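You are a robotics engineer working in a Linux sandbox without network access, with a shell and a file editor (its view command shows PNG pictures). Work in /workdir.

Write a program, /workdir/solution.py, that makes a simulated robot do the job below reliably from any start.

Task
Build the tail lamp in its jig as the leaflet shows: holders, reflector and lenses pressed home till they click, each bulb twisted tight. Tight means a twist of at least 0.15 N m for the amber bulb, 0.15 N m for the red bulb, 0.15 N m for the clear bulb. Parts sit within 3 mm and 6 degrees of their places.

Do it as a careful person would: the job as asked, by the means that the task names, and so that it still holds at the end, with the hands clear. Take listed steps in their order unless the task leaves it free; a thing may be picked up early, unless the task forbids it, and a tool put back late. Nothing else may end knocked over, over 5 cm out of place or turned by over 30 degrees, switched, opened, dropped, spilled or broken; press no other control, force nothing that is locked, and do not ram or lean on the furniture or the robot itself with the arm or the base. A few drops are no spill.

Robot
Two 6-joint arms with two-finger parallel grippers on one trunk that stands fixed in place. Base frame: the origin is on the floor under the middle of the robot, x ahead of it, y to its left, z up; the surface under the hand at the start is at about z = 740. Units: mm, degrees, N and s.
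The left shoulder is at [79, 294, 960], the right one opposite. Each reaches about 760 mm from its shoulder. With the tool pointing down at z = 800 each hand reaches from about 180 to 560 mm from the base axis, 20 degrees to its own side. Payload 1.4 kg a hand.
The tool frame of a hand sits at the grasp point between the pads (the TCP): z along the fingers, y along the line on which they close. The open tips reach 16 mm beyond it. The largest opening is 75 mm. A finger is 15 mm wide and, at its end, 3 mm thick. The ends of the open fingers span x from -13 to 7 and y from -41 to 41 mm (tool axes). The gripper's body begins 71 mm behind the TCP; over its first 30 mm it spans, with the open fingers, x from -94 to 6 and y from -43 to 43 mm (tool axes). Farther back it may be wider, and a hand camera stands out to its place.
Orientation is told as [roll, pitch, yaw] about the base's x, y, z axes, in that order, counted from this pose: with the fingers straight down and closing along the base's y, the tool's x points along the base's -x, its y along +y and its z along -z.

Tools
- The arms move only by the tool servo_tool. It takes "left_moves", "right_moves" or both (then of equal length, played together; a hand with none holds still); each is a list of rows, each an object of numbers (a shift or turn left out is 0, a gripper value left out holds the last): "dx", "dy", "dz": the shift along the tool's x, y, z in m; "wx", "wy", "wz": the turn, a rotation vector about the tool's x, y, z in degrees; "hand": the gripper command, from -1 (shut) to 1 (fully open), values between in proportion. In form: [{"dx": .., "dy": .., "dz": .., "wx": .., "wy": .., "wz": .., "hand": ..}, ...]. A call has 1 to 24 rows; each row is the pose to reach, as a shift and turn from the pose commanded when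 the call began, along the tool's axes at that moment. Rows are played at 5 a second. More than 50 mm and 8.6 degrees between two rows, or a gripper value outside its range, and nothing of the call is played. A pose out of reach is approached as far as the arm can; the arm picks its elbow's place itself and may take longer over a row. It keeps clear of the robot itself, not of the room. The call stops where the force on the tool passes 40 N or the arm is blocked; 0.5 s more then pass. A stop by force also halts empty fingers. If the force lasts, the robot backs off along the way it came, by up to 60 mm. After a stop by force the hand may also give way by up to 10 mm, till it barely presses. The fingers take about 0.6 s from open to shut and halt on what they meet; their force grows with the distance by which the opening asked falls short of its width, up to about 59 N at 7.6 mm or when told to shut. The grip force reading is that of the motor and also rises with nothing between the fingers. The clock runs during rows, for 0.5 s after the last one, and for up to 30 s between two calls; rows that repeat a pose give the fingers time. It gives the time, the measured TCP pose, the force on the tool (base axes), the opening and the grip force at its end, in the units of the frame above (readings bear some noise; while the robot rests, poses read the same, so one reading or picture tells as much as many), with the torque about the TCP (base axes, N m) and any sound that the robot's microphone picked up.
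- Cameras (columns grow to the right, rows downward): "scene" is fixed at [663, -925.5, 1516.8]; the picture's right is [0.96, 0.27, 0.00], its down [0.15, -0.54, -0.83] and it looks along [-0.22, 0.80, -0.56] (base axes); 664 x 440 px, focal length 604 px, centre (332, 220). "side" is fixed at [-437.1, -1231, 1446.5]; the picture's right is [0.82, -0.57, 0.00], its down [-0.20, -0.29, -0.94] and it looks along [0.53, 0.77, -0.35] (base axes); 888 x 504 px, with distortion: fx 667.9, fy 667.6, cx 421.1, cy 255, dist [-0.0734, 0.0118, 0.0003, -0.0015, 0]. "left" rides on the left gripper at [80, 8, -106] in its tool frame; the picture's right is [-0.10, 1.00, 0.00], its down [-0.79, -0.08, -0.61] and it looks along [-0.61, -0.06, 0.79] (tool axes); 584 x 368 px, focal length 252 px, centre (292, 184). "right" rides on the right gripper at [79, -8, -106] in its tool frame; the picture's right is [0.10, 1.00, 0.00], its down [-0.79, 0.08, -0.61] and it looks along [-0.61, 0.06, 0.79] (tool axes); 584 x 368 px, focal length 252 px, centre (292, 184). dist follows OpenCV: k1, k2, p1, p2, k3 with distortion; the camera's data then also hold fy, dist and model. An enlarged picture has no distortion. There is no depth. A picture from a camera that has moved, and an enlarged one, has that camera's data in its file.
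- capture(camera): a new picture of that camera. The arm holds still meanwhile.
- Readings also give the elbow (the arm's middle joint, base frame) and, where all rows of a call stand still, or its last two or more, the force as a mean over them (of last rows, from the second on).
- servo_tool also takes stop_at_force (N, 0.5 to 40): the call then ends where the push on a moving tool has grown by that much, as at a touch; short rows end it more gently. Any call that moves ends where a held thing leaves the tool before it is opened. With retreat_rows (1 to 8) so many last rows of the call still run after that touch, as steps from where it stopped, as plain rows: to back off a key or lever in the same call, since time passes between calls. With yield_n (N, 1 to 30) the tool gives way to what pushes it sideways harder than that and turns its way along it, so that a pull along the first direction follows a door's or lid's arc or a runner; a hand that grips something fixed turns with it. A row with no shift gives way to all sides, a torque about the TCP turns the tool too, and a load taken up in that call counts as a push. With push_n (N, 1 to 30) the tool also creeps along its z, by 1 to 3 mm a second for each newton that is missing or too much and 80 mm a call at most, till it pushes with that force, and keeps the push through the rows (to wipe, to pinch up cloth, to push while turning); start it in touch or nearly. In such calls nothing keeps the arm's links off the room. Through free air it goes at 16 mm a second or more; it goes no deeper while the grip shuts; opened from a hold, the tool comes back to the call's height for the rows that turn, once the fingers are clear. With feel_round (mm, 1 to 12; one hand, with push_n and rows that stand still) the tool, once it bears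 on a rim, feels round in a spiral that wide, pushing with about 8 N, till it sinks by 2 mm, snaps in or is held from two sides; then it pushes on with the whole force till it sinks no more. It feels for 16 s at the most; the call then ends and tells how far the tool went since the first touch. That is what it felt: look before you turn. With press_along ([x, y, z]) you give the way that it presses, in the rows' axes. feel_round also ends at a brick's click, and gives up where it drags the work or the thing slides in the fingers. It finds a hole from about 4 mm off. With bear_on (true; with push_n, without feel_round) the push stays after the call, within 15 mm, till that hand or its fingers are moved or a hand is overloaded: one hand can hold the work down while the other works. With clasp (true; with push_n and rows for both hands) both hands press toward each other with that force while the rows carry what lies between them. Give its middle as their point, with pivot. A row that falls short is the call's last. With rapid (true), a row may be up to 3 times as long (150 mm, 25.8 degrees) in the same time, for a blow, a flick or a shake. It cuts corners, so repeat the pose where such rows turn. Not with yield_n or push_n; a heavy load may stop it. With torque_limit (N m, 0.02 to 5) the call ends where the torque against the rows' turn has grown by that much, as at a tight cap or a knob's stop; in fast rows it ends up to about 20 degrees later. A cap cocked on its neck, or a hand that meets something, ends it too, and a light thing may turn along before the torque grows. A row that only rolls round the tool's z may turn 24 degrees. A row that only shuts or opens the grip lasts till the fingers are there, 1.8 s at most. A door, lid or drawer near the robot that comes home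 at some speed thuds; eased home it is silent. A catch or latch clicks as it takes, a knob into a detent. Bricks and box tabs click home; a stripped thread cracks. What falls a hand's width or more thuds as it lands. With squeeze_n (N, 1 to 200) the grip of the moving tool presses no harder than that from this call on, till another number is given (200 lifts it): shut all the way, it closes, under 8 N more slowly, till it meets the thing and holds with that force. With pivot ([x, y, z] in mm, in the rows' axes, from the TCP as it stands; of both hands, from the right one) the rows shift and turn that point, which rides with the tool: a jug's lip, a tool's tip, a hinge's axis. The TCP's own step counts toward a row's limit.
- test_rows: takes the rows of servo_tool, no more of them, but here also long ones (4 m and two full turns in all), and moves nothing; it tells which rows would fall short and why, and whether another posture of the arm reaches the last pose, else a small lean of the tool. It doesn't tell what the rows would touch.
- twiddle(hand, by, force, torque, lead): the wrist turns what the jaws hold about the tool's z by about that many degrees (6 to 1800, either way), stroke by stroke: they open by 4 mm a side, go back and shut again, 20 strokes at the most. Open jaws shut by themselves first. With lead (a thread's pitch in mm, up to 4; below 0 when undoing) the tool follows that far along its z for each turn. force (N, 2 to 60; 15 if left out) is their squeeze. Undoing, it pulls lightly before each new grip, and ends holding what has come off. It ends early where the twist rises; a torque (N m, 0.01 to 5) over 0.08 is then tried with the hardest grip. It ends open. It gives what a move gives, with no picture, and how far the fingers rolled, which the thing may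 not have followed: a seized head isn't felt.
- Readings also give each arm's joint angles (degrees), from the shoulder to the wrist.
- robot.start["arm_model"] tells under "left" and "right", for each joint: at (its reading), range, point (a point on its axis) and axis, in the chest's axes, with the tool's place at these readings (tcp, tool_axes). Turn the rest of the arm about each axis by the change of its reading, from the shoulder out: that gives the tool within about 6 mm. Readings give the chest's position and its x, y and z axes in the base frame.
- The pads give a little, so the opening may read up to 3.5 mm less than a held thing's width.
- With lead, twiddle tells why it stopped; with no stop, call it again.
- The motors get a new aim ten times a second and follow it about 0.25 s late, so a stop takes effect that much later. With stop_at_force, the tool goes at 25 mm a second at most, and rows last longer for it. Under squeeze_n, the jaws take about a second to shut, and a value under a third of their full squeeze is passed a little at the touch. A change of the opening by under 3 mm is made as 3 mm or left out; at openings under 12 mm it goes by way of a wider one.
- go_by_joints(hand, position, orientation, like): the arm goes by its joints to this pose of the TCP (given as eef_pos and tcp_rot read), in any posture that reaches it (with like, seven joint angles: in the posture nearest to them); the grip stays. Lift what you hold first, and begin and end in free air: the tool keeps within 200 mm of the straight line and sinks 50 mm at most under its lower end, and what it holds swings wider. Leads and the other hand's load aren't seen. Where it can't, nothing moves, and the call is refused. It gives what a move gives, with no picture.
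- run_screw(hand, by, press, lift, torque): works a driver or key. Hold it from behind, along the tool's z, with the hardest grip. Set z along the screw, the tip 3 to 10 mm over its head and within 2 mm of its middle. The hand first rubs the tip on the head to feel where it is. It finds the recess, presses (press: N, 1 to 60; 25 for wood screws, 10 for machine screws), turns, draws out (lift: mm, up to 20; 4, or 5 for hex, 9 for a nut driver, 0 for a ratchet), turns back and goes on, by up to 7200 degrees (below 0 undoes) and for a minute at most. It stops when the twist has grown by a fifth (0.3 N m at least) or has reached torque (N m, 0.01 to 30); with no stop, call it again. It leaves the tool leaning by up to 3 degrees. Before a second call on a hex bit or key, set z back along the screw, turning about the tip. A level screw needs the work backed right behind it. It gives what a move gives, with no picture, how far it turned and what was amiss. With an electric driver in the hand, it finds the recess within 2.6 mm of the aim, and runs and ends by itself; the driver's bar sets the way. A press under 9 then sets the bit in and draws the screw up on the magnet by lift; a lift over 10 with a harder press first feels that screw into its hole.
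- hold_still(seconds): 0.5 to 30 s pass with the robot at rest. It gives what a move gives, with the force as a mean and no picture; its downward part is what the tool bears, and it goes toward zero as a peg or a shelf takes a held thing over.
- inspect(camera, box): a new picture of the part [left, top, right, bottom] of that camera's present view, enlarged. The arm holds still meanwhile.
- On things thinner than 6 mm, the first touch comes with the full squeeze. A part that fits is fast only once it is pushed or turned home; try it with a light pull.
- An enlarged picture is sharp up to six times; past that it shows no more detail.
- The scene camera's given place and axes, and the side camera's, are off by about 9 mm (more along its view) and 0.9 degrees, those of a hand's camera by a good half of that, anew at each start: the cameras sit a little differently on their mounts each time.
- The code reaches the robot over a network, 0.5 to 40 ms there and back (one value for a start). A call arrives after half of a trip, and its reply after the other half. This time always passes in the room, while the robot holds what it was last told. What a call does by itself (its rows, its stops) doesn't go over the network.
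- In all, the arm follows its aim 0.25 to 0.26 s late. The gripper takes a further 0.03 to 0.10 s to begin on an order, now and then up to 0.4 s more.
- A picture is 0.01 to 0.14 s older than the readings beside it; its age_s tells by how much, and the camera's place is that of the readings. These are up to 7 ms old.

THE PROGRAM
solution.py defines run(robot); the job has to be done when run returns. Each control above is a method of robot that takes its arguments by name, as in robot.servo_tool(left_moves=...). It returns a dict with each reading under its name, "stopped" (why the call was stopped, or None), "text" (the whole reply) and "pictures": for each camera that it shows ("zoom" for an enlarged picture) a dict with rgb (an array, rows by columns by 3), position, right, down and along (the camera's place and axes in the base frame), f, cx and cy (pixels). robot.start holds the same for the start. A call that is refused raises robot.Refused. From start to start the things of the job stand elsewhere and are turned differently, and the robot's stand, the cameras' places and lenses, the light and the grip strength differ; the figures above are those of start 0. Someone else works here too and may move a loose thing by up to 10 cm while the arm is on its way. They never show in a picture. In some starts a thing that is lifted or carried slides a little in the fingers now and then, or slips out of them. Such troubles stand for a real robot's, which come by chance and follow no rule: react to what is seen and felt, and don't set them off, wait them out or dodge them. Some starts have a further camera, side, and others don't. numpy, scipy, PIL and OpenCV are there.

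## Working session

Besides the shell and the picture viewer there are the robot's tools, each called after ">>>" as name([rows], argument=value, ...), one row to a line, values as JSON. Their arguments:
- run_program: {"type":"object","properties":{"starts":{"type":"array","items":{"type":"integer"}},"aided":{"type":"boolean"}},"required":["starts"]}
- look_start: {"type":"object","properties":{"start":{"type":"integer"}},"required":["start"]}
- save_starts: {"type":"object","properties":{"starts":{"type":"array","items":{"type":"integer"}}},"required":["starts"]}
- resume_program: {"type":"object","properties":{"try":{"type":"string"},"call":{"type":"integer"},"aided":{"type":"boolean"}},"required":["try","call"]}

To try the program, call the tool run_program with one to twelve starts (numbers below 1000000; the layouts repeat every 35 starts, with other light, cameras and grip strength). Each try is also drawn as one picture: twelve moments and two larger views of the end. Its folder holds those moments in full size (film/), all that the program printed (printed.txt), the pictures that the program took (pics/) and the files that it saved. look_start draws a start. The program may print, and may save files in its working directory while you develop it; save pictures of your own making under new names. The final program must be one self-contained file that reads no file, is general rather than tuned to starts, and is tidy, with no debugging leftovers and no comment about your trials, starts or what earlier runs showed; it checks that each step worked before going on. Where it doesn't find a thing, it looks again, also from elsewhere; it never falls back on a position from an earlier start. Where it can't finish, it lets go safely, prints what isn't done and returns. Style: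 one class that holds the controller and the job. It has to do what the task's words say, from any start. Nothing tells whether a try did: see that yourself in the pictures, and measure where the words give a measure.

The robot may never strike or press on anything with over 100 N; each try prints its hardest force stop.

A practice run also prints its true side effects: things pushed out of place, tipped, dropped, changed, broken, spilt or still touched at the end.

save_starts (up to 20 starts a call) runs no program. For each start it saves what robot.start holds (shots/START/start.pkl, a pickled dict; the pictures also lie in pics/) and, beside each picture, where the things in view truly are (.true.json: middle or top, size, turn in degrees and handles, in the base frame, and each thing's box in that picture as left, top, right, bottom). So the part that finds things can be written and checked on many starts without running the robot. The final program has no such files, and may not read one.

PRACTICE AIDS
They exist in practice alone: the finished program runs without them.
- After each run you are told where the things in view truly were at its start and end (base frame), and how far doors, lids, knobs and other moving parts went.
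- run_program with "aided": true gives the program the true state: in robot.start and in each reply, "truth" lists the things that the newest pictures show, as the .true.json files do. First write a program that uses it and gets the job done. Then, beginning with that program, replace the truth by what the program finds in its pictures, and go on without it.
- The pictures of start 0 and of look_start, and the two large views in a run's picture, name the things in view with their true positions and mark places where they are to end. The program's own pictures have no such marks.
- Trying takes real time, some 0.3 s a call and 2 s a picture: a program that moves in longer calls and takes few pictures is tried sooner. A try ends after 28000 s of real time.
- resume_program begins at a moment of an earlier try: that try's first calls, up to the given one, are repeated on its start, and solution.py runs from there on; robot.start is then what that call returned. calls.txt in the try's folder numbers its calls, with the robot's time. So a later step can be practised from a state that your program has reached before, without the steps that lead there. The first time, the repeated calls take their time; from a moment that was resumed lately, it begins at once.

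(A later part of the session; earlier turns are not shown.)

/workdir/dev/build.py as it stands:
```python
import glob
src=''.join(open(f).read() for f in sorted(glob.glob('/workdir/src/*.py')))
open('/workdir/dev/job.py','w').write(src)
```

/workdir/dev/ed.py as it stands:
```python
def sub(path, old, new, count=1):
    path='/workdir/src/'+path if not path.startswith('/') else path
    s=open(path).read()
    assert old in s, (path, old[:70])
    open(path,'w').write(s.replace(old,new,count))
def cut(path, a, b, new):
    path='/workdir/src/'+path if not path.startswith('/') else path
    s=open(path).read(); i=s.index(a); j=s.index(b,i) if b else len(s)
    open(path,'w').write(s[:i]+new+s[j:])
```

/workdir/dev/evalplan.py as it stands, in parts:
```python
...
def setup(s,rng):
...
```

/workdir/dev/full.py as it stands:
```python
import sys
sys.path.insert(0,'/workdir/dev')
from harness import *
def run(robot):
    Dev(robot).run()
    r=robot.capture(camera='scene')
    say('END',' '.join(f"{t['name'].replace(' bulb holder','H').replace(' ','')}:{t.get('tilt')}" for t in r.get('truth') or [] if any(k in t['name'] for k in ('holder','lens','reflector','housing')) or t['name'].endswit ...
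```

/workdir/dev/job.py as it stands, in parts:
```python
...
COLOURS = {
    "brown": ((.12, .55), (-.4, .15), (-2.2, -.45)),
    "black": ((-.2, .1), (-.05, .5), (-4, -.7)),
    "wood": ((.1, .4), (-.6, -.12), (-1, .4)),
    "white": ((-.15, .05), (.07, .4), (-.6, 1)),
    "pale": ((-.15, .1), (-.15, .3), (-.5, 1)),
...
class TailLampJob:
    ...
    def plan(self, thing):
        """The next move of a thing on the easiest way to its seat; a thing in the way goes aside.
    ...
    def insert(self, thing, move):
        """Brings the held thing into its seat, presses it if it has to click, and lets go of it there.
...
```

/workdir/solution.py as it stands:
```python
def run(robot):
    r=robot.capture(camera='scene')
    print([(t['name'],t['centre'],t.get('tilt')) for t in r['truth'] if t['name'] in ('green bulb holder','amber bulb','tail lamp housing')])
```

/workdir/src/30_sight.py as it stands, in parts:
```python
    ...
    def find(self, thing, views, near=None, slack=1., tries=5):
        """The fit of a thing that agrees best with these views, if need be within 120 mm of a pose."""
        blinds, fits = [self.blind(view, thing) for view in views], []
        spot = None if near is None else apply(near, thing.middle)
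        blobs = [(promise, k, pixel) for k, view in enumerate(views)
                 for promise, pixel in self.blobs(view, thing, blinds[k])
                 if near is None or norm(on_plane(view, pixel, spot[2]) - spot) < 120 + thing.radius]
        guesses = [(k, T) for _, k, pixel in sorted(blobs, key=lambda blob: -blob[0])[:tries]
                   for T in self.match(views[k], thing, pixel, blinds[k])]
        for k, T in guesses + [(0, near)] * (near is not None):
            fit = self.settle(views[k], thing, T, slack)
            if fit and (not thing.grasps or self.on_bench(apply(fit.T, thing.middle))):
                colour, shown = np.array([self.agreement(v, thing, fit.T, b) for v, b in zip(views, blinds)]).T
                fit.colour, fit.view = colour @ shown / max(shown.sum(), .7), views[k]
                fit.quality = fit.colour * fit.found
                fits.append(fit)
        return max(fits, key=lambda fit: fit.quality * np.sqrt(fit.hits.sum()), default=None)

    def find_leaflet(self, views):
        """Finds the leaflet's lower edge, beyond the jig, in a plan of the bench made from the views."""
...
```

```bash
cd /workdir; for r in 2118 2126; do sed -n '/pick reflector -> True/,/insert reflector/p' runs/064_start$r/log.txt | grep -E "lineup|lower|heard|refit refl" | cut -c1-170; echo; done; grep -n "REFLECTOR_X\|def reflector_shape" -A0 src/10_geometry.py; sed -n '/^def housing_shape/,/^def lens_shape/p' src/10_geometry.py
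```

```text
 refit reflector q0.76 found0.96 col0.80 n171 d[-0.3  1.4 -2.3] rot[ 0.5  1.  -0.2] #414 true[448.0, 57.0, 804.0] tilt1 mine[447.2  57.6 804.2]
 lineup reflector est[-1.   1.6 31.7] tilt1 err[ 0.2  0.6 -0.1] ttilt1 #414
 refit reflector q0.82 found0.94 col0.87 n172 d[-0.3  2.4 -0.7] rot[0.3 0.2 0.1] #417 true[451.0, 56.0, 783.0] tilt2 mine[449.5  56.5 784.6]
 lineup reflector est[ 2.2  1.2 12.2] tilt0 err[0.4 1.2 1.4] ttilt2 #417
 lower left10.3 reflector
 refit reflector q0.84 found0.97 col0.87 n172 d[-0.   2.5 -0.7] rot[0.2 0.  0. ] #422 true[447.0, 55.0, 778.0] tilt1 mine[445.9  55.8 780.4]
 lineup reflector est[-2.   0.6  6.6] tilt0 err[0.2 1.6 0.8] ttilt1 #422
 lower left9.6 reflector
 refit reflector q0.85 found0.97 col0.88 n172 d[-0.   1.9 -1.4] rot[0.2 1.4 0.2] #427 true[448.0, 53.0, 782.0] tilt1 mine[446.9  54.2 783.7]
 lineup reflector est[-0.4 -1.3  9.9] tilt2 err[0.8 1.7 0.1] ttilt1 #427
 lower left8.4 reflector
 refit reflector q0.80 found0.92 col0.86 n172 d[ 0.1  2.5 -0.5] rot[0.2 1.1 0.2] #432 true[449.0, 55.0, 782.0] tilt1 mine[447.4  56.1 783.6]
 lineup reflector est[ 0.2  0.6 10.6] tilt1 err[0.4 1.6 0.8] ttilt1 #432
 lower left10.3 reflector
 refit reflector q0.84 found0.97 col0.87 n172 d[ 0.   2.3 -0.7] rot[0.3 1.4 0.1] #436 true[446.0, 53.0, 779.0] tilt1 mine[445.7  55.2 781.7]
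 lineup reflector est[-2.1 -1.3  7.7] tilt1 err[1.1 1.7 0.9] ttilt1 #436
 lower left9.4 reflector
 refit reflector q0.80 found0.95 col0.83 n172 d[ 0.   2.  -0.9] rot[ 0.1  2.9 -0.1] #441 true[448.0, 54.0, 779.0] tilt1 mine[447.6  55.8 781.9]
 lineup reflector est[-0.4 -0.5  7.8] tilt2 err[0.8 1.5 1. ] ttilt1 #441
 lower left5.9 reflector
  #447 t605 l2  at[446.2  55.8 785.5] F[ 0.7 -1.5 21.5] M0.02 w44.8 g53 heard: snap

 refit reflector q0.53 found0.94 col0.57 n173 d[-0.6 -0.  -1.7] rot[ 0.4  0.8 -0.5] #375 true[449.0, 58.0, 806.0] tilt2 mine[447.5  59.3 805.2]
 lineup reflector est[ 0.2  1.3 34. ] tilt0 err[ 0.4 -0.7  0.2] ttilt2 #375
 refit reflector q0.62 found0.96 col0.65 n174 d[-0.3  0.7 -0.5] rot[-0.   0.1 -0.2] #378 true[448.0, 56.0, 783.0] tilt2 mine[446.5  57.8 783.3]
 lineup reflector est[-0.   0.4 11.9] tilt0 err[1.2 0.4 1.1] ttilt2 #378
 lower left11.0 reflector
 refit reflector q0.61 found0.95 col0.64 n175 d[-0.3  0.9 -0.2] rot[-0.2 -0.1 -0.1] #384 true[446.0, 54.0, 777.0] tilt1 mine[446.   57.5 779.4]
 lineup reflector est[-2.  -1.1  7. ] tilt1 err[1.2 0.9 2.2] ttilt1 #384
 lower left10.1 reflector
 refit reflector q0.63 found0.97 col0.65 n172 d[-0.3  0.9 -0.2] rot[-0.1 -0.1 -0.1] #389 true[447.0, 55.0, 779.0] tilt1 mine[446.9  59.3 780.7]
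 lineup reflector est[-1.  -0.3  8. ] tilt1 err[1.2 0.7 1.2] ttilt1 #389
 lower left9.2 reflector
 refit reflector q0.61 found0.95 col0.65 n173 d[-0.4  0.7 -0.4] rot[-0.   0.  -0.2] #394 true[449.0, 55.0, 783.0] tilt1 mine[448.3  58.9 783.4]
 lineup reflector est[ 1.1  1.2 11.8] tilt1 err[1.3 2.2 1. ] ttilt1 #394
 lower left6.9 reflector
  #400 t534 l2  at[447.1  56.4 784.6] F[ 0.5 -0.3 20. ] M0.03 w44.9 g50 heard: snap

179:DECK, REFLECTOR_X, BORE, THREAD, RING_PITCH = 17.3, 94., 12., 2.8, 4.
--
205:        parts.append(solid([rect(.8, 26.6, z, REFLECTOR_X + s * 17.7) for z in (DECK, 21.1)], gap=4))
206:        parts.append(solid([rect(16.9, .8, z, REFLECTOR_X, s * 25.8) for z in (DECK, 21.1)], gap=4))
--
230:def reflector_shape():
def housing_shape():
    parts = [solid([rect(117.8, 28.8, z) for z in (0, DECK - .3)], "black", DARK)]
    for x, colour in zip(SOCKET_X, HOLDER_COLOURS):
        parts.append(paint(ring(19.9, DECK, x), colour, CUE[colour]))
        parts.append(paint(ring(16.75, DECK, x), "black", -np.array(CUE[colour])))
        wall = np.vstack([rect(1.7, 21.2, DECK, 22.7), rect(.95, 21.2, 23, 21.95)])
        parts += [solid([wall @ about(2, 90 * k).T + (x, 0, 0)], gap=4) for k in range(4)]
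    for s in (-1, 1):
        parts.append(solid([rect(.8, 26.6, z, REFLECTOR_X + s * 17.7) for z in (DECK, 21.1)], gap=4))
        parts.append(solid([rect(16.9, .8, z, REFLECTOR_X, s * 25.8) for z in (DECK, 21.1)], gap=4))
    return join(*parts)


def holder_shape(colour):
    cue = CUE[colour]
    return join(solid([ring(11.1, 0), ring(12.82, 1.55), ring(12.82, FLANGE)], colour, cue, gap=1),
                solid([ring(16, FLANGE), ring(16, FLANGE + 2.5)], colour, cue, gap=1),
                solid([ring(12.82, FLANGE + 2.5), ring(12.82, HOLDER_TOP)], colour, cue, True, 1),
                paint(ring(9, HOLDER_TOP - 1), gap=1), paint(ring(7.8, HOLDER_TOP - 1), "bore", DARK, 1))


def bulb_shape(colour):
    glass = ((7, 18.4), (10.2, 26), (12.05, 30), (GLOBE_R, GLOBE_Z), (12.1, 38), (10.3, 42), (7.4, 45), (1, 46.95))
    return join(solid([ring(5.9, 0), ring(7.5, 1.6), ring(7.5, 18.4)], "metal", gap=1),
                solid([ring(r, z, n=32) for r, z in glass], colour, CUE[colour], gap=1))


def lens_shape(colour):
```

```bash
cd /workdir; python3 dev/build.py; cp dev/full.py solution.py
```

```text
(no output)
```

>>> run_program(starts=[2127,2128,2129,2130,2131,2132,2133,2134,2116], aided=true)

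```text
start 2127: the program ran to its end; ended at 687 s after 511 calls; force stops 0; side effects: none; picture: runs/067_start2127/film.png
truly, at the start (base frame, mm): tail lamp housing middle [287.0, 0.0, 752.0], turned -63.0 degrees; green bulb holder middle [244.0, -177.0, 755.0], turned -115.0 degrees; blue bulb holder middle [552.0, -165.0, 755.0], turned 169.0 degrees; yellow bulb holder middle [442.0, 31.0, 763.0], turned 103.0 degrees; amber bulb middle [434.0, -329.0, 751.0], turned -68.0 degrees; red bulb middle [457.0, -122.0, 751.0], turned 29.0 degrees; clear bulb middle [559.0, -98.0, 751.0], turned 15.0 degrees; red reflector middle [335.0, -371.0, 747.0], turned 36.0 degrees; amber lens middle [529.0, 272.0, 768.0], turned -77.0 degrees; red lens middle [378.0, 389.0, 768.0], turned -148.0 degrees; clear lens middle [265.0, 315.0, 768.0], turned -37.0 degrees; bulb board middle [399.0, -225.0, 751.0], turned -90.0 degrees; orange lead middle [277.0, -505.0, 743.0]
truly, at the end (base frame, mm): tail lamp housing middle [449.0, 50.0, 760.0], turned -90.0 degrees; green bulb holder middle [449.0, 136.0, 769.0], turned 128.0 degrees; blue bulb holder middle [449.0, 74.0, 769.0], turned -155.0 degrees; yellow bulb holder middle [449.0, 12.0, 769.0], turned 24.0 degrees; amber bulb middle [448.0, 135.0, 792.0], turned 61.0 degrees; red bulb middle [449.0, 74.0, 792.0], turned 31.0 degrees; clear bulb middle [449.0, 12.0, 792.0], turned -155.0 degrees; red reflector middle [449.0, -44.0, 773.0], turned 90.0 degrees; amber lens middle [449.0, 136.0, 795.0], turned -180.0 degrees; red lens middle [449.0, 74.0, 795.0], turned 90.0 degrees; clear lens middle [449.0, 12.0, 795.0], turned -90.0 degrees; bulb board middle [399.0, -225.0, 751.0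], turned -90.0 degrees; orange lead middle [277.0, -505.0, 743.0]; white lead middle [366.0, -505.0, 743.0]; green lead middle [454.0, -505.0, 743.0]; orange plug middle [256.0, -603.0, 747.0], turned -180.0 degrees
The tail lamp is built.

start 2128: the program ran to its end; ended at 825 s after 602 calls; force stops 0; side effects: none; picture: runs/067_start2128/film.png
truly, at the start (base frame, mm): tail lamp housing middle [645.0, -29.0, 752.0], turned 94.0 degrees; green bulb holder middle [489.0, -370.0, 755.0], turned -128.0 degrees; blue bulb holder middle [539.0, 52.0, 763.0], turned 113.0 degrees; yellow bulb holder middle [355.0, -48.0, 755.0], turned 1.0 degrees; amber bulb middle [380.0, -127.0, 751.0], turned -169.0 degrees; red bulb middle [394.0, -194.0, 751.0], turned 176.0 degrees; clear bulb middle [340.0, -159.0, 751.0], turned -53.0 degrees; red reflector middle [625.0, -403.0, 747.0], turned -101.0 degrees; amber lens middle [576.0, 280.0, 768.0], turned 140.0 degrees; red lens middle [692.0, 239.0, 768.0], turned -92.0 degrees; clear lens middle [432.0, 192.0, 768.0], turned -58.0 degrees; orange lead middle [377.0, -555.0, 743.0]; orange plug middle [356.0, -653.0, 747.0], turned -180.0 degrees; white lead middle [465.0, -555.0, 743.0]; orange plug middle [398.0, -653.0, 747.0], turned 180.0 degrees; white plug middle [444.0, -653.0, 747.0], turned -180.0 degrees
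truly, at the end (base frame, mm): tail lamp housing middle [550.0, 0.0, 760.0], turned -90.0 degrees; green bulb holder middle [550.0, 86.0, 769.0], turned -75.0 degrees; blue bulb holder middle [550.0, 24.0, 769.0], turned -170.0 degrees; yellow bulb holder middle [550.0, -38.0, 769.0], turned -147.0 degrees; amber bulb middle [550.0, 85.0, 793.0], turned 5.0 degrees; red bulb middle [550.0, 24.0, 792.0], turned 61.0 degrees; clear bulb middle [550.0, -38.0, 792.0], turned 57.0 degrees; red reflector middle [550.0, -94.0, 773.0], turned -90.0 degrees; amber lens middle [550.0, 86.0, 795.0], turned -180.0 degrees; red lens middle [550.0, 24.0, 795.0], turned -180.0 degrees; clear lens middle [550.0, -38.0, 795.0], turned 0.0 degrees; orange lead middle [377.0, -555.0, 743.0]; bulb board middle [544.0, -246.0, 751.0], turned -82.0 degrees; white lead middle [465.0, -555.0, 743.0]; orange plug middle [356.0, -653.0, 747.0], turned -180.0 degrees; orange plug middle [398.0, -653.0, 747.0], turned 180.0 degrees
The tail lamp is built.

start 2129: the program ran to its end; ended at 827 s after 607 calls; force stops 0; side effects: none; picture: runs/067_start2129/film.png
truly, at the start (base frame, mm): tail lamp housing middle [359.0, 186.0, 752.0], turned -110.0 degrees; green bulb holder middle [496.0, 180.0, 763.0], turned -150.0 degrees; blue bulb holder middle [461.0, -286.0, 755.0], turned -150.0 degrees; yellow bulb holder middle [313.0, -38.0, 755.0], turned 33.0 degrees; amber bulb middle [582.0, -15.0, 751.0], turned -115.0 degrees; red bulb middle [473.0, -148.0, 761.0], turned 65.0 degrees; clear bulb middle [341.0, -178.0, 755.0], turned -178.0 degrees; red reflector middle [628.0, -158.0, 747.0], turned 58.0 degrees; amber lens middle [619.0, 185.0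, 768.0], turned 118.0 degrees; red lens middle [553.0, 384.0, 768.0], turned -169.0 degrees; clear lens middle [402.0, 512.0, 768.0], turned -6.0 degrees; orange lead middle [327.0, -405.0, 743.0]; orange plug middle [306.0, -503.0, 747.0], turned -180.0 degrees; orange plug middle [348.0, -503.0, 747.0], turned 180.0 degrees; white plug middle [394.0, -503.0, 747.0], turned -180.0 degrees; white lead middle [415.0, -405.0, 743.0]
truly, at the end (base frame, mm): tail lamp housing middle [500.0, 150.0, 760.0], turned -90.0 degrees; green bulb holder middle [499.0, 236.0, 769.0], turned -131.0 degrees; blue bulb holder middle [500.0, 174.0, 769.0], turned 175.0 degrees; yellow bulb holder middle [500.0, 112.0, 769.0], turned 13.0 degrees; amber bulb middle [499.0, 235.0, 793.0], turned 125.0 degrees; red bulb middle [500.0, 174.0, 792.0], turned 60.0 degrees; clear bulb middle [500.0, 112.0, 792.0], turned 94.0 degrees; red reflector middle [500.0, 56.0, 773.0], turned 90.0 degrees; amber lens middle [499.0, 236.0, 795.0], turned 0.0 degrees; red lens middle [500.0, 174.0, 795.0], turned 180.0 degrees; clear lens middle [500.0, 112.0, 795.0], turned -90.0 degrees; orange lead middle [327.0, -405.0, 743.0]; white lead middle [415.0, -405.0, 743.0]; orange plug middle [306.0, -503.0, 747.0], turned -180.0 degrees; orange plug middle [348.0, -503.0, 747.0], turned 180.0 degrees; white plug middle [394.0, -503.0, 747.0], turned -180.0 degrees
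The tail lamp is built.

start 2130: the program ran to its end; ended at 716 s after 535 calls; force stops 0; side effects: none; picture: runs/067_start2130/film.png
truly, at the start (base frame, mm): tail lamp housing middle [292.0, 104.0, 752.0], turned -89.0 degrees; green bulb holder middle [389.0, -248.0, 755.0], turned -7.0 degrees; blue bulb holder middle [372.0, 54.0, 755.0], turned -44.0 degrees; yellow bulb holder middle [453.0, 77.0, 763.0], turned -85.0 degrees; amber bulb middle [439.0, 151.0, 759.0], turned 127.0 degrees; red bulb middle [549.0, -5.0, 751.0], turned -145.0 degrees; clear bulb middle [206.0, 123.0, 751.0], turned 154.0 degrees; red reflector middle [583.0, 117.0, 747.0], turned 170.0 degrees; amber lens middle [444.0, 350.0, 768.0], turned 176.0 degrees; red lens middle [623.0, 344.0, 768.0], turned -148.0 degrees; clear lens middle [278.0, 285.0, 768.0], turned 36.0 degrees; orange lead middle [277.0, -405.0, 743.0]; white lead middle [365.0, -405.0, 743.0]; orange plug middle [298.0, -503.0, 747.0], turned -180.0 degrees; white plug middle [344.0, -503.0, 747.0], turned -180.0 degrees; green lead middle [453.0, -405.0, 743.0]
truly, at the end (base frame, mm): tail lamp housing middle [449.0, 151.0, 760.0], turned -90.0 degrees; green bulb holder middle [449.0, 237.0, 769.0], turned -3.0 degrees; blue bulb holder middle [449.0, 175.0, 769.0], turned -86.0 degrees; yellow bulb holder middle [449.0, 113.0, 769.0], turned -45.0 degrees; amber bulb middle [449.0, 237.0, 792.0], turned 36.0 degrees; red bulb middle [449.0, 175.0, 792.0], turned 76.0 degrees; clear bulb middle [449.0, 113.0, 792.0], turned 77.0 degrees; red reflector middle [449.0, 57.0, 773.0], turned -91.0 degrees; amber lens middle [449.0, 237.0, 795.0], turned 89.0 degrees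; red lens middle [449.0, 175.0, 795.0], turned 89.0 degrees; clear lens middle [449.0, 113.0, 795.0], turned -90.0 degrees; orange lead middle [277.0, -405.0, 743.0]; white lead middle [365.0, -405.0, 743.0]; orange plug middle [256.0, -503.0, 747.0], turned -180.0 degrees; orange plug middle [298.0, -503.0, 747.0], turned -180.0 degrees; white plug middle [344.0, -503.0, 747.0], turned -180.0 degrees
The tail lamp is built.

start 2131: the program ran to its end; ended at 680 s after 511 calls; force stops 0; side effects: none; picture: runs/067_start2131/film.png
truly, at the start (base frame, mm): tail lamp housing middle [351.0, 189.0, 752.0], turned -94.0 degrees; green bulb holder middle [266.0, -199.0, 755.0], turned -56.0 degrees; blue bulb holder middle [350.0, -401.0, 755.0], turned 169.0 degrees; yellow bulb holder middle [550.0, -106.0, 755.0], turned 6.0 degrees; amber bulb middle [244.0, -294.0, 751.0], turned 126.0 degrees; red bulb middle [487.0, -128.0, 759.0], turned -75.0 degrees; clear bulb middle [368.0, -122.0, 751.0], turned -39.0 degrees; red reflector middle [280.0, -83.0, 747.0], turned -162.0 degrees; amber lens middle [478.0, 291.0, 768.0], turned 3.0 degrees; red lens middle [261.0, 322.0, 768.0], turned -94.0 degrees; clear lens middle [638.0, 274.0, 768.0], turned -111.0 degrees; bulb board middle [399.0, -275.0, 751.0], turned -90.0 degrees
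truly, at the end (base frame, mm): tail lamp housing middle [449.0, 0.0, 760.0], turned -90.0 degrees; green bulb holder middle [449.0, 86.0, 769.0], turned 162.0 degrees; blue bulb holder middle [449.0, 24.0, 769.0], turned 135.0 degrees; yellow bulb holder middle [449.0, -38.0, 769.0], turned 176.0 degrees; amber bulb middle [449.0, 86.0, 793.0], turned 66.0 degrees; red bulb middle [449.0, 24.0, 792.0], turned 98.0 degrees; clear bulb middle [449.0, -38.0, 792.0], turned -56.0 degrees; red reflector middle [450.0, -94.0, 773.0], turned -90.0 degrees; amber lens middle [449.0, 86.0, 795.0], turned 0.0 degrees; red lens middle [449.0, 24.0, 795.0], turned -90.0 degrees; clear lens middle [449.0, -38.0, 795.0], turned -179.0 degrees; bulb board middle [399.0, -275.0, 751.0], turned -90.0 degrees; orange lead middle [277.0, -555.0, 743.0]; white lead middle [365.0, -555.0, 743.0]; green lead middle [453.0, -555.0, 743.0]; orange plug middle [298.0, -653.0, 747.0], turned 180.0 degrees
The tail lamp is built.

start 2132: the program ran to its end; ended at 873 s after 629 calls; force stops 0; side effects: none; picture: runs/067_start2132/film.png
truly, at the start (base frame, mm): tail lamp housing middle [389.0, 76.0, 752.0], turned -86.0 degrees; green bulb holder middle [467.0, 94.0, 755.0], turned 15.0 degrees; blue bulb holder middle [459.0, 3.0, 755.0], turned -38.0 degrees; yellow bulb holder middle [549.0, -428.0, 755.0], turned 94.0 degrees; amber bulb middle [341.0, -196.0, 751.0], turned -96.0 degrees; red bulb middle [338.0, -48.0, 751.0], turned 67.0 degrees; clear bulb middle [379.0, -106.0, 751.0], turned 104.0 degrees; red reflector middle [658.0, -162.0, 747.0], turned 165.0 degrees; amber lens middle [640.0, 186.0, 768.0], turned -93.0 degrees; red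 lens middle [645.0, -31.0, 768.0], turned -158.0 degrees; clear lens middle [413.0, 335.0, 768.0], turned 130.0 degrees; orange lead middle [377.0, -555.0, 743.0]; white lead middle [466.0, -555.0, 743.0]; orange plug middle [356.0, -653.0, 747.0], turned -180.0 degrees; orange plug middle [398.0, -653.0, 747.0], turned -180.0 degrees; white plug middle [444.0, -653.0, 747.0], turned -180.0 degrees
truly, at the end (base frame, mm): tail lamp housing middle [550.0, 1.0, 760.0], turned -90.0 degrees; green bulb holder middle [550.0, 87.0, 769.0], turned 38.0 degrees; blue bulb holder middle [550.0, 25.0, 769.0], turned -81.0 degrees; yellow bulb holder middle [550.0, -37.0, 769.0], turned 141.0 degrees; amber bulb middle [550.0, 87.0, 792.0], turned 75.0 degrees; red bulb middle [550.0, 25.0, 792.0], turned 94.0 degrees; clear bulb middle [550.0, -37.0, 792.0], turned -171.0 degrees; red reflector middle [550.0, -93.0, 773.0], turned -89.0 degrees; amber lens middle [550.0, 87.0, 795.0], turned -180.0 degrees; red lens middle [550.0, 25.0, 795.0], turned -180.0 degrees; clear lens middle [550.0, -37.0, 795.0], turned 90.0 degrees; bulb board middle [499.0, -275.0, 751.0], turned -90.0 degrees; orange lead middle [377.0, -555.0, 743.0]; white lead middle [466.0, -555.0, 743.0]; orange plug middle [356.0, -653.0, 747.0], turned -180.0 degrees; orange plug middle [398.0, -653.0, 747.0], turned -180.0 degrees
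The tail lamp is built.

start 2133: the program ran to its end; ended at 672 s after 498 calls; force stops 0; side effects: none; picture: runs/067_start2133/film.png
truly, at the start (base frame, mm): tail lamp housing middle [291.0, 170.0, 752.0], turned -95.0 degrees; green bulb holder middle [291.0, -65.0, 755.0], turned 88.0 degrees; blue bulb holder middle [519.0, -194.0, 755.0], turned -102.0 degrees; yellow bulb holder middle [244.0, -185.0, 755.0], turned -64.0 degrees; amber bulb middle [268.0, -310.0, 751.0], turned 160.0 degrees; red bulb middle [375.0, -309.0, 751.0], turned 118.0 degrees; clear bulb middle [444.0, 41.0, 759.0], turned 166.0 degrees; red reflector middle [563.0, -19.0, 747.0], turned -74.0 degrees; amber lens middle [572.0, 90.0, 768.0], turned -83.0 degrees; red lens middle [523.0, 259.0, 768.0], turned 68.0 degrees; clear lens middle [677.0, 328.0, 768.0], turned 48.0 degrees; bulb board middle [388.0, -215.0, 751.0], turned -90.0 degrees; tail lamp leaflet middle [746.0, 24.0, 873.0], turned -85.0 degrees
truly, at the end (base frame, mm): tail lamp housing middle [449.0, 51.0, 760.0], turned -90.0 degrees; green bulb holder middle [449.0, 137.0, 769.0], turned 76.0 degrees; blue bulb holder middle [449.0, 75.0, 769.0], turned -61.0 degrees; yellow bulb holder middle [449.0, 13.0, 769.0], turned 178.0 degrees; amber bulb middle [449.0, 137.0, 792.0], turned 144.0 degrees; red bulb middle [449.0, 75.0, 792.0], turned 85.0 degrees; clear bulb middle [449.0, 13.0, 792.0], turned 67.0 degrees; red reflector middle [449.0, -43.0, 773.0], turned -90.0 degrees; amber lens middle [449.0, 137.0, 795.0], turned -90.0 degrees; red lens middle [449.0, 75.0, 795.0], turned 1.0 degrees; clear lens middle [449.0, 13.0, 795.0], turned 0.0 degrees;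 bulb board middle [388.0, -215.0, 751.0], turned -90.0 degrees; orange lead middle [277.0, -505.0, 743.0]; white lead middle [366.0, -505.0, 743.0]; green lead middle [454.0, -505.0, 743.0]; orange plug middle [256.0, -603.0, 747.0], turned -180.0 degrees
The tail lamp is built.

start 2134: the program ran to its end; ended at 752 s after 551 calls; force stops 0; side effects: none; picture: runs/067_start2134/film.png
truly, at the start (base frame, mm): tail lamp housing middle [271.0, 105.0, 752.0], turned 83.0 degrees; green bulb holder middle [567.0, -267.0, 765.0], turned 0.0 degrees; blue bulb holder middle [381.0, -41.0, 755.0], turned -154.0 degrees; yellow bulb holder middle [325.0, -161.0, 755.0], turned -112.0 degrees; amber bulb middle [445.0, -166.0, 751.0], turned -148.0 degrees; red bulb middle [587.0, -4.0, 751.0], turned 114.0 degrees; clear bulb middle [535.0, -133.0, 751.0], turned -67.0 degrees; red reflector middle [296.0, -86.0, 747.0], turned -161.0 degrees; amber lens middle [623.0, 348.0, 768.0], turned -127.0 degrees; red lens middle [531.0, 303.0, 768.0], turned -167.0 degrees; clear lens middle [403.0, 275.0, 768.0], turned -65.0 degrees; orange lead middle [277.0, -505.0, 743.0]; white lead middle [365.0, -505.0, 743.0]; orange plug middle [298.0, -603.0, 747.0], turned 180.0 degrees; orange plug middle [256.0, -603.0, 747.0], turned -180.0 degrees; white plug middle [344.0, -603.0, 747.0], turned -180.0 degrees
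truly, at the end (base frame, mm): tail lamp housing middle [450.0, 50.0, 760.0], turned -90.0 degrees; green bulb holder middle [450.0, 136.0, 769.0], turned 20.0 degrees; blue bulb holder middle [450.0, 73.0, 769.0], turned -63.0 degrees; yellow bulb holder middle [450.0, 12.0, 769.0], turned 91.0 degrees; amber bulb middle [450.0, 135.0, 792.0], turned -48.0 degrees; red bulb middle [450.0, 73.0, 792.0], turned 78.0 degrees; clear bulb middle [449.0, 11.0, 792.0], turned 83.0 degrees; red reflector middle [450.0, -44.0, 773.0], turned -90.0 degrees; amber lens middle [450.0, 136.0, 795.0], turned -180.0 degrees; red lens middle [450.0, 74.0, 795.0], turned 0.0 degrees; clear lens middle [450.0, 12.0, 795.0], turned -179.0 degrees; orange lead middle [277.0, -505.0, 743.0]; white lead middle [365.0, -505.0, 743.0]; bulb board middle [480.0, -267.0, 751.0], turned -87.0 degrees; green lead middle [453.0, -505.0, 743.0]; orange plug middle [256.0, -603.0, 747.0], turned -180.0 degrees
The tail lamp is built.

start 2116: the program did not end by itself; ended at 60 s after 55 calls; force stops 0; side effects: none; picture: runs/067_start2116/film.png
truly, at the start (base frame, mm): tail lamp housing middle [522.0, 464.0, 752.0], turned -81.0 degrees; green bulb holder middle [757.0, -39.0, 755.0], turned -127.0 degrees; blue bulb holder middle [548.0, 88.0, 763.0], turned 129.0 degrees; yellow bulb holder middle [432.0, 2.0, 755.0], turned -37.0 degrees; amber bulb middle [486.0, -131.0, 761.0], turned 97.0 degrees; red bulb middle [479.0, -214.0, 751.0], turned 138.0 degrees; clear bulb middle [557.0, -32.0, 751.0], turned -127.0 degrees; red reflector middle [577.0, -270.0, 747.0], turned -85.0 degrees; amber lens middle [621.0, 336.0, 768.0], turned 167.0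 degrees; red lens middle [415.0, 365.0, 768.0], turned 70.0 degrees; clear lens middle [411.0, 499.0, 768.0], turned 128.0 degrees; orange lead middle [377.0, -405.0, 743.0]; orange plug middle [356.0, -503.0, 747.0], turned -180.0 degrees; orange plug middle [398.0, -503.0, 747.0], turned 180.0 degrees; white lead middle [465.0, -405.0, 743.0]; white plug middle [444.0, -503.0, 747.0], turned -180.0 degrees
truly, at the end (base frame, mm): tail lamp housing middle [522.0, 464.0, 752.0], turned -81.0 degrees; green bulb holder middle [757.0, -39.0, 755.0], turned -127.0 degrees; blue bulb holder middle [548.0, 88.0, 763.0], turned 129.0 degrees; yellow bulb holder middle [432.0, 2.0, 755.0], turned -37.0 degrees; amber bulb middle [486.0, -131.0, 761.0], turned 97.0 degrees; red bulb middle [479.0, -214.0, 751.0], turned 138.0 degrees; clear bulb middle [557.0, -32.0, 751.0], turned -127.0 degrees; red reflector middle [577.0, -270.0, 747.0], turned -85.0 degrees; amber lens middle [621.0, 336.0, 768.0], turned 167.0 degrees; red lens middle [415.0, 365.0, 768.0], turned 70.0 degrees; clear lens middle [411.0, 499.0, 768.0], turned 128.0 degrees; bulb board middle [499.0, -125.0, 751.0], turned -90.0 degrees; tail lamp leaflet middle [793.0, 222.0, 873.0], turned -85.0 degrees
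```

```bash
cd /workdir; dev/sm.sh 067; grep -h END runs/067*/log.txt | sed 's/[a-zA-Z]*:0 \?//g'
```

```text
== 067_start2116 
 
== 067_start2127 The tail lamp is built.
caught ! #273; insert red bulb! #275; install red bulb! #275; insert red lens x3; insert clear lens x3 
== 067_start2128 The tail lamp is built.
plan housing right lean-48 cost26.5 final=False; insert reflector x4; insert red lens x5 
== 067_start2129 The tail lamp is built.
insert blue holder x3; pick clear bulb! #345; SLID clear bulb [-4.3 -0.8 -4.5  0.  23.3 -3.8] #363; insert reflector x8; insert amber lens x3 
== 067_start2130 The tail lamp is built.
plan red bulb right lean-120 cost36.2; SLID clear bulb [ -0.5   3.6  -1.   21.6   3.6 -13.9] #342; insert reflector x3; insert red lens x3 
== 067_start2131 The tail lamp is built.
plan red bulb right lean-78 cost26.5; SLID yellow holder [-4.5 -0.5 -3.  -0.5  0.1 -0. ] #187; insert yellow holder x3; caught ! #317; insert clear bulb! #319; install clear bulb! #319; insert reflector x4; insert clear lens x3 
== 067_start2132 The tail lamp is built.
SLID reflector [ 7.4 -0.3  1.7  0.8  1.3 -0.2] #389; insert reflector x8; push_home reflector True #474; SLID clear lens [ 1.6 -0.5 -0.7 -0.1 -1.1 -0.4] #608 
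== 067_start2133 The tail lamp is built.
pick yellow holder! #193; SLID clear bulb [-4.5  0.5  6.7 -0.1  7.5  0.1] #331; insert clear bulb x3 
== 067_start2134 The tail lamp is built.
caught ! #225; insert amber bulb! #227; install amber bulb! #227; insert clear bulb x3; insert red lens x4 
END 
END greenH:1 blueH:1 yellowH:1 amberbulb:1 redbulb:1 clearbulb:1 
END greenH:1 amberbulb:1 
END 
END greenH:1 amberbulb:1 
END yellowH:1 clearbulb:1 
END 
END blueH:1 redbulb:1 
```

```bash
cd /workdir/runs/067_start2116; ls -la; cat printed.txt; tail -n 8 calls.txt; tail -n 12 log.txt | cut -c1-200; ls -la --time-style=full-iso log.txt calls.txt film.png; ls -la --time-style=full-iso pics | tail -n 4;  ls -la --time-style=full-iso ../067_start21*/log.txt; free -m; dmesg 2>/dev/null | tail -n 5; cat /sys/fs/cgroup/memory.max /sys/fs/cgroup/memory.events /sys/fs/cgroup/memory.peak 2>/dev/null; ps aux --sort=-rss | head -5 | cut -c1-200
```

```text
total 1408
drwxr-xr-x   5 agent agent    4096 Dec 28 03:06 .
drwxr-xr-x 178 agent agent    4096 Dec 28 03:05 ..
-rw-r--r--   1 agent agent    1064 Jan  1  1970 calls.txt
drwxr-xr-x   2 agent agent    4096 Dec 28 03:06 film
-rw-r--r--   1 agent agent 1408700 Jan  1  1970 film.png
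-rw-r--r--   1 agent agent    2980 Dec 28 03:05 log.txt
drwxr-xr-x   2 agent agent    4096 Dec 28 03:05 ov
drwxr-xr-x   2 agent agent    4096 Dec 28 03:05 pics
-rw-r--r--   1 agent agent       0 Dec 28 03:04 printed.txt
-rw-r--r--   1 agent agent     372 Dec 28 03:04 solution.py
48 54.5 s servo_tool
49 54.5 s capture
50 55.5 s test_rows
51 56.9 s servo_tool
52 56.9 s capture
53 58.0 s test_rows
54 60.4 s servo_tool
55 60.4 s capture
 refit jig q0.77 found0.95 col0.81 n356 d[-1.1 -0.6 -0.4] rot[-0.5 -0.4  0.3] #32 
 refit jig q0.80 found0.95 col0.84 n460 d[1.4 0.1 0.4] rot[-0.2 -0.2  0.2] #32 
 refit jig q0.71 found0.88 col0.80 n434 d[-1.7  0.3 -0.8] rot[-0.2  0.2 -0.2] #32 
 refit jig q0.61 found0.86 col0.71 n169 d[ 0.7  0.7 -0.3] rot[ 0.1 -0.1  0. ] #32 
  #34 t41 l11  at[268.9 328.7 996.7] F[ 0.2 -0.4  0.2] M0.03 w0.0 g38 
  #36 t43 r4  at[ 269.1 -330.9  959.1] F[-1.2 -0.4  0.1] M-0.02 w0.0 g39 
  #39 t45 r9  at[ 430.3 -328.5  960.6] F[-1.7  0.7 -0.7] M0.03 w0.0 g39 
  #42 t48 r10  at[404.8 -80.6 961. ] F[-1.6 -0.2 -0.3] M0.03 w0.0 g40 
  #45 t50 r6  at[280.8 -37.7 961.5] F[0.8 1.  0. ] M0.01 w0.0 g39 
  #48 t54 r9  at[423.6 107.  898.1] F[1.6 2.  0.6] M-0.02 w0.0 g39 
  #51 t57 r4  at[441.7 120.2 870.2] F[-1.2 -2.1  0.5] M0.0 w0.0 g40 
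  #54 t60 r9  at[481.5 108.  846. ] F[-1.9 -2.2  0.8] M-0.03 w0.0 g39 
-rw-r--r-- 1 agent agent    1064 1970-01-01 00:00:00.000000000 +0000 calls.txt
-rw-r--r-- 1 agent agent 1408700 1970-01-01 00:00:00.000000000 +0000 film.png
-rw-r--r-- 1 agent agent    2980 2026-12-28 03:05:58.771377454 +0000 log.txt
-rw-r--r-- 1 agent agent    192 1970-01-01 00:00:00.000000000 +0000 060_right.json
-rw-r--r-- 1 agent agent 353572 1970-01-01 00:00:00.000000000 +0000 060_right.png
-rw-r--r-- 1 agent agent    195 1970-01-01 00:00:00.000000000 +0000 064_right.json
-rw-r--r-- 1 agent agent 371624 1970-01-01 00:00:00.000000000 +0000 064_right.png
-rw-r--r-- 1 agent agent  2980 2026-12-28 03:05:58.771377454 +0000 ../067_start2116/log.txt
-rw-r--r-- 1 agent agent 52541 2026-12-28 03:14:31.042845955 +0000 ../067_start2127/log.txt
-rw-r--r-- 1 agent agent 60795 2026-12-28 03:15:41.514848927 +0000 ../067_start2128/log.txt
-rw-r--r-- 1 agent agent 62003 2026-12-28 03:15:33.186848576 +0000 ../067_start2129/log.txt
-rw-r--r-- 1 agent agent 55445 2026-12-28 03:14:48.770846702 +0000 ../067_start2130/log.txt
-rw-r--r-- 1 agent agent 54122 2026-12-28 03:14:40.286846344 +0000 ../067_start2131/log.txt
-rw-r--r-- 1 agent agent 62913 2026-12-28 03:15:49.366849258 +0000 ../067_start2132/log.txt
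-rw-r--r-- 1 agent agent 51047 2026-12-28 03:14:14.314845249 +0000 ../067_start2133/log.txt
-rw-r--r-- 1 agent agent 56493 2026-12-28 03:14:47.854846664 +0000 ../067_start2134/log.txt
               total        used        free      shared  buff/cache   available
Mem:            3984         366        3198          13         653        3618
Swap:              0           0           0
USER       PID %CPU %MEM    VSZ   RSS TTY      STAT START   TIME COMMAND
root         1  0.6  0.3  67676 15504 ?        S<Ll Dec27   4:52 /process_api --firecracker-init --addr 0.0.0.0:2024 --max-ws-buffer-size 32768 --block-local-connections --log-vsock-port 5002 --contro
agent    26106  0.0  0.1   7112  4236 ?        R    03:16   0:00 ps aux --sort=-rss
agent      445  0.0  0.0   6020  3516 ?        Ss   Dec27   0:01 bash /dev/fd/3
```

```bash
cd /workdir; grep -n "colours\b\|\.smooth\|\.rgb" src/*.py | cut -c1-170; cat dev/evalplan.py | head -30; sed -n '/^def fit_edges/,/^def likely_poses/p' src/10_geometry.py
```

```text
src/10_geometry.py:423:    profile = sum(cv2.remap(view.smooth, (line + k * across).astype(np.float32), None, cv2.INTER_LINEAR,
src/10_geometry.py:508:    top = cv2.remap(np.log(view.smooth + 8).mean(2), u, None, cv2.INTER_LINEAR, borderMode=cv2.BORDER_REPLICATE)
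src/15_things.py:3:# ---------------------------------------------------------------- colours and things
src/15_things.py:36:    """Whether two colours can be taken for each other."""
src/15_things.py:120:    """For each of a thing's colours, the pixels that would show it."""
src/20_arms.py:172:                      size=np.array(rgb.shape[1::-1]), width=width, colours={}, found=0,
src/30_sight.py:6:        if not view.colours:
src/30_sight.py:7:            log = np.log((view.smooth + 5) / self.tint[view.hand]).astype(np.float32)
src/30_sight.py:8:            view.colours[None] = (log[..., 0] - log[..., 1], log[..., 2] - log[..., 1], log.mean(2))
src/30_sight.py:9:        if colour not in view.colours:
src/30_sight.py:11:                      for value, (low, high), soft in zip(view.colours[None], COLOURS[colour], (.04, .04, .25))]
src/30_sight.py:12:            view.colours[colour] = np.clip(np.minimum.reduce(inside), 0, 1)
src/30_sight.py:13:        return view.colours[colour]
src/30_sight.py:17:        seen = view.smooth[~view.mask] + 5
src/30_sight.py:20:        view.colours.clear()
src/30_sight.py:60:        colours = [thing.colour] + ["black"] * (thing.kind == "reflector" and thing.rests is thing.all_rests)
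src/30_sight.py:61:        found = ((np.max([self.colour_map(view, colour) for colour in colours], 0) > .5) & ~blind).astype(np.uint8)
src/30_sight.py:76:        """The few resting poses near a pixel that cover a thing's colours best."""
src/30_sight.py:124:        """How well the colours agree with a thing at T, from 0 to 1, and how much of it shows."""
src/45_plan.py:112:        colours = HOLDER_COLOURS if part.kind == "holder" else LAMP_COLOURS
src/45_plan.py:114:        return shift(SOCKET_X[colours.index(part.name.split()[0])], 0, height)
from devtools import *
def truth_of(s):
    th={}
    for c in ['scene','left','right','side']:
        try: t=json.load(open(f'/workdir/shots/{s}/pics/000_{c}.true.json'))
        except: continue
        for o in t['things']: th[o['name']]=o
    return th
JIG=pickle.load(open('/workdir/dev/jigs.pkl','rb')) if glob.glob('/workdir/dev/jigs.pkl') else {}
def setup(s,rng):
    st=start_of(s); j=TailLampJob(Fake(st)); th=truth_of(s)
    if s not in JIG:
        vs=[j.make_view(h,st['pictures'][h],75.) for h in SIDE]
        for v in vs: j.balance(v)
        f=j.find(j.jig,vs,slack=6,tries=3); JIG[s]=shift(*f.T[:2,3],748)@turn(2,-90); pickle.dump(JIG,open('/workdir/dev/jigs.pkl','wb'))
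    j.jig.T=JIG[s]
    for n,t in j.things.items():
        o=th.get(NAMES.get(n,n))
        if not o: continue
        c=np.array(o['centre'])
        if n=='leaflet': t.T=shift(*c[:2],740)@turn(2,o['yaw'])@shift(0,-94)
        elif n=='board': t.T=shift(*c[:2],740)@turn(2,o['yaw'])
        else:
            tilt=o['tilt'] if o['tilt']!=90 else 101.6
            t.T=shift(*c)@turn(2,rng.uniform(0,360) if tilt>30 else o['yaw'])@turn(1,tilt)@shift(*-t.middle)
            if tilt>30: t.T=shift(z=j.support(t,c)-apply(t.T,t.corners)[:,2].min())@t.T
    return j
if __name__=='__main__':
  for s in map(int,sys.argv[1:]):
    j=setup(s,np.random.default_rng(s)); out=[]; t0=time.time()
def fit_edges(view, shape, T, cov, reach, mask, start=None):
    """Moves a shape, expected at T with covariance cov, onto the picture's edges.

    Gives its pose, the picture's information about it and the share of its edges that were found."""
    expected = inv(view.T) @ T
    T, stiffness = expected if start is None else inv(view.T) @ start, inv(cov)
    finest = sharpness(view)
    for reach in np.geomspace(max(reach, finest), finest, 5 if reach > 2.5 * finest else 3).round().astype(int):
        X, u, normal, cue = visible_edges(view, shape, T, mask)
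        if len(X) < 15:
            return None
        offset, strength = nearest_edges(view, u, normal, cue, reach)
        target, trust = u + offset[:, None] * normal, ramp(strength, .7, 3.5)
        # Neighbouring samples share their errors, so many of them count as no more than sixty.
        share = min(1., 60 / len(X)) / (.3 + view.f / 2500) ** 2
        for scale in reach / np.array([1.5, 2, 2.5, 2.5]):
            miss = ((target - project(view, apply(T, X))) * normal).sum(1)
            J = edge_motion(view, T, X, normal)
            weight = share * trust / (1 + (miss / scale) ** 2) ** 2
            information = J.T @ (J * weight[:, None])
            T = T @ step(np.linalg.solve(information + stiffness,
                                         J.T @ (weight * miss) + stiffness @ between(T, expected)))
    found, off = (np.abs(miss) < finest * .55) & (trust > .15), between(expected, T)
    return Record(T=view.T @ T, information=information, found=found.mean(), count=len(X), points=X, hits=found,
                  merit=2 * found.mean() - off @ stiffness @ off / 60)


def ring_strength(view, T):
    """How clearly a picture shows the rings on the top of a lens at T; .2 to .6 where they are, about .1 elsewhere."""
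    x, y = np.meshgrid(*2 * [np.arange(-28, 28.1, .5)])
    u = pixels(view, T, np.stack([x, y, np.full_like(x, LENS_TOP - 1)], -1)).astype(np.float32)
    top = cv2.remap(np.log(view.smooth + 8).mean(2), u, None, cv2.INTER_LINEAR, borderMode=cv2.BORDER_REPLICATE)
    ripple = cv2.GaussianBlur(top, (0, 0), 1) - cv2.GaussianBlur(top, (0, 0), 2.5)
    ripple /= np.sqrt(cv2.GaussianBlur(ripple ** 2, (0, 0), 4)) + .001
    radius = np.hypot(x, y)[10:-10, 10:-10]
    disc = (radius > 3) & (radius < 23)
    waves = [(disc * wave(2 * np.pi * radius / RING_PITCH)).astype(np.float32) for wave in (np.cos, np.sin)]
    return np.hypot(*(cv2.matchTemplate(ripple, wave, cv2.TM_CCORR) for wave in waves)).max() / disc.sum()
```

```bash
cd /workdir/dev; python3 - <<'E'
from ed import sub
sub('30_sight.py','''        if not view.colours:
            log = np.log((view.smooth + 5) / self.tint[view.hand]).astype(np.float32)
            view.colours[None] = (log[..., 0] - log[..., 1], log[..., 2] - log[..., 1], log.mean(2))
        if colour not in view.colours:
            inside = [np.minimum(value - low, high - value) / soft + .5
                      for value, (low, high), soft in zip(view.colours[None], COLOURS[colour], (.04, .04, .25))]
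''','''        if colour not in view.colours:
            red, green, blue = (np.log((channel + 5) / float(tint))
                                for channel, tint in zip(cv2.split(view.smooth), self.tint[view.hand]))
            values = (red - green, blue - green, (red + green + blue) / 3)
            inside = [np.minimum(value - low, high - value) / soft + .5
                      for value, (low, high), soft in zip(values, COLOURS[colour], (.04, .04, .25))]
''')
sub('30_sight.py','''                fits.append(fit)
        return max(fits, key=lambda fit: fit.quality * np.sqrt''','''                fits.append(fit)
        for view in views:
            view.colours.clear()
        return max(fits, key=lambda fit: fit.quality * np.sqrt''')
E
python3 build.py; cat > /tmp/mem.py <<'E'
import sys,tracemalloc,time; sys.path.insert(0,'/workdir/dev')
from evalplan import *
for s in (16,21,24):
    j=setup(s,np.random.default_rng(s))
    for n,t in j.things.items():
        if t.grasps and t.T is not None and n in ('housing','green holder','amber bulb','red bulb','reflector','amber lens'):
            for rests in (t.rests,t.all_rests):
                t.rests=rests; t.aside=True
                tracemalloc.start(); t0=time.time(); m=j.plan(t); print(s,n,round(m.cost),'peak MB',tracemalloc.get_traced_memory()[1]>>20,f'{time.time()-t0:.1f}s',end=' | '); tracemalloc.stop()
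            print()
E
python3 /tmp/mem.py
```

```text
16 housing 5 peak MB 79 1.5s | 16 housing 5 peak MB 79 1.5s | 
16 amber lens 8 peak MB 27 0.6s | 16 amber lens 8 peak MB 135 0.9s | 
16 green holder 1004 peak MB 115 3.0s | 16 green holder 1004 peak MB 115 2.7s | 
16 reflector 8 peak MB 45 0.6s | 16 reflector 8 peak MB 153 0.8s | 
16 amber bulb 9 peak MB 62 1.6s | 16 amber bulb 9 peak MB 62 1.6s | 
16 red bulb 9 peak MB 62 1.8s | 16 red bulb 9 peak MB 62 2.1s | 
21 housing 5 peak MB 90 1.4s | 21 housing 5 peak MB 90 1.7s | 
21 amber lens 6 peak MB 30 0.6s | 21 amber lens 6 peak MB 155 0.9s | 
21 green holder 7 peak MB 131 2.4s | 21 green holder 7 peak MB 131 2.9s | 
21 reflector 8 peak MB 51 0.8s | 21 reflector 8 peak MB 175 1.1s | 
21 amber bulb 9 peak MB 71 1.7s | 21 amber bulb 9 peak MB 71 1.6s | 
21 red bulb 11 peak MB 71 1.8s | 21 red bulb 11 peak MB 71 1.8s | 
24 housing 5 peak MB 79 1.4s | 24 housing 5 peak MB 79 1.3s | 
24 amber lens 12 peak MB 27 0.5s | 24 amber lens 12 peak MB 135 0.8s | 
24 green holder 5 peak MB 115 2.6s | 24 green holder 5 peak MB 115 2.6s | 
24 reflector 7 peak MB 45 0.6s | 24 reflector 7 peak MB 153 0.9s | 
24 amber bulb 11 peak MB 62 1.6s | 24 amber bulb 11 peak MB 62 2.0s | 
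24 red bulb 14 peak MB 62 1.4s | 24 red bulb 14 peak MB 62 1.6s | 
```

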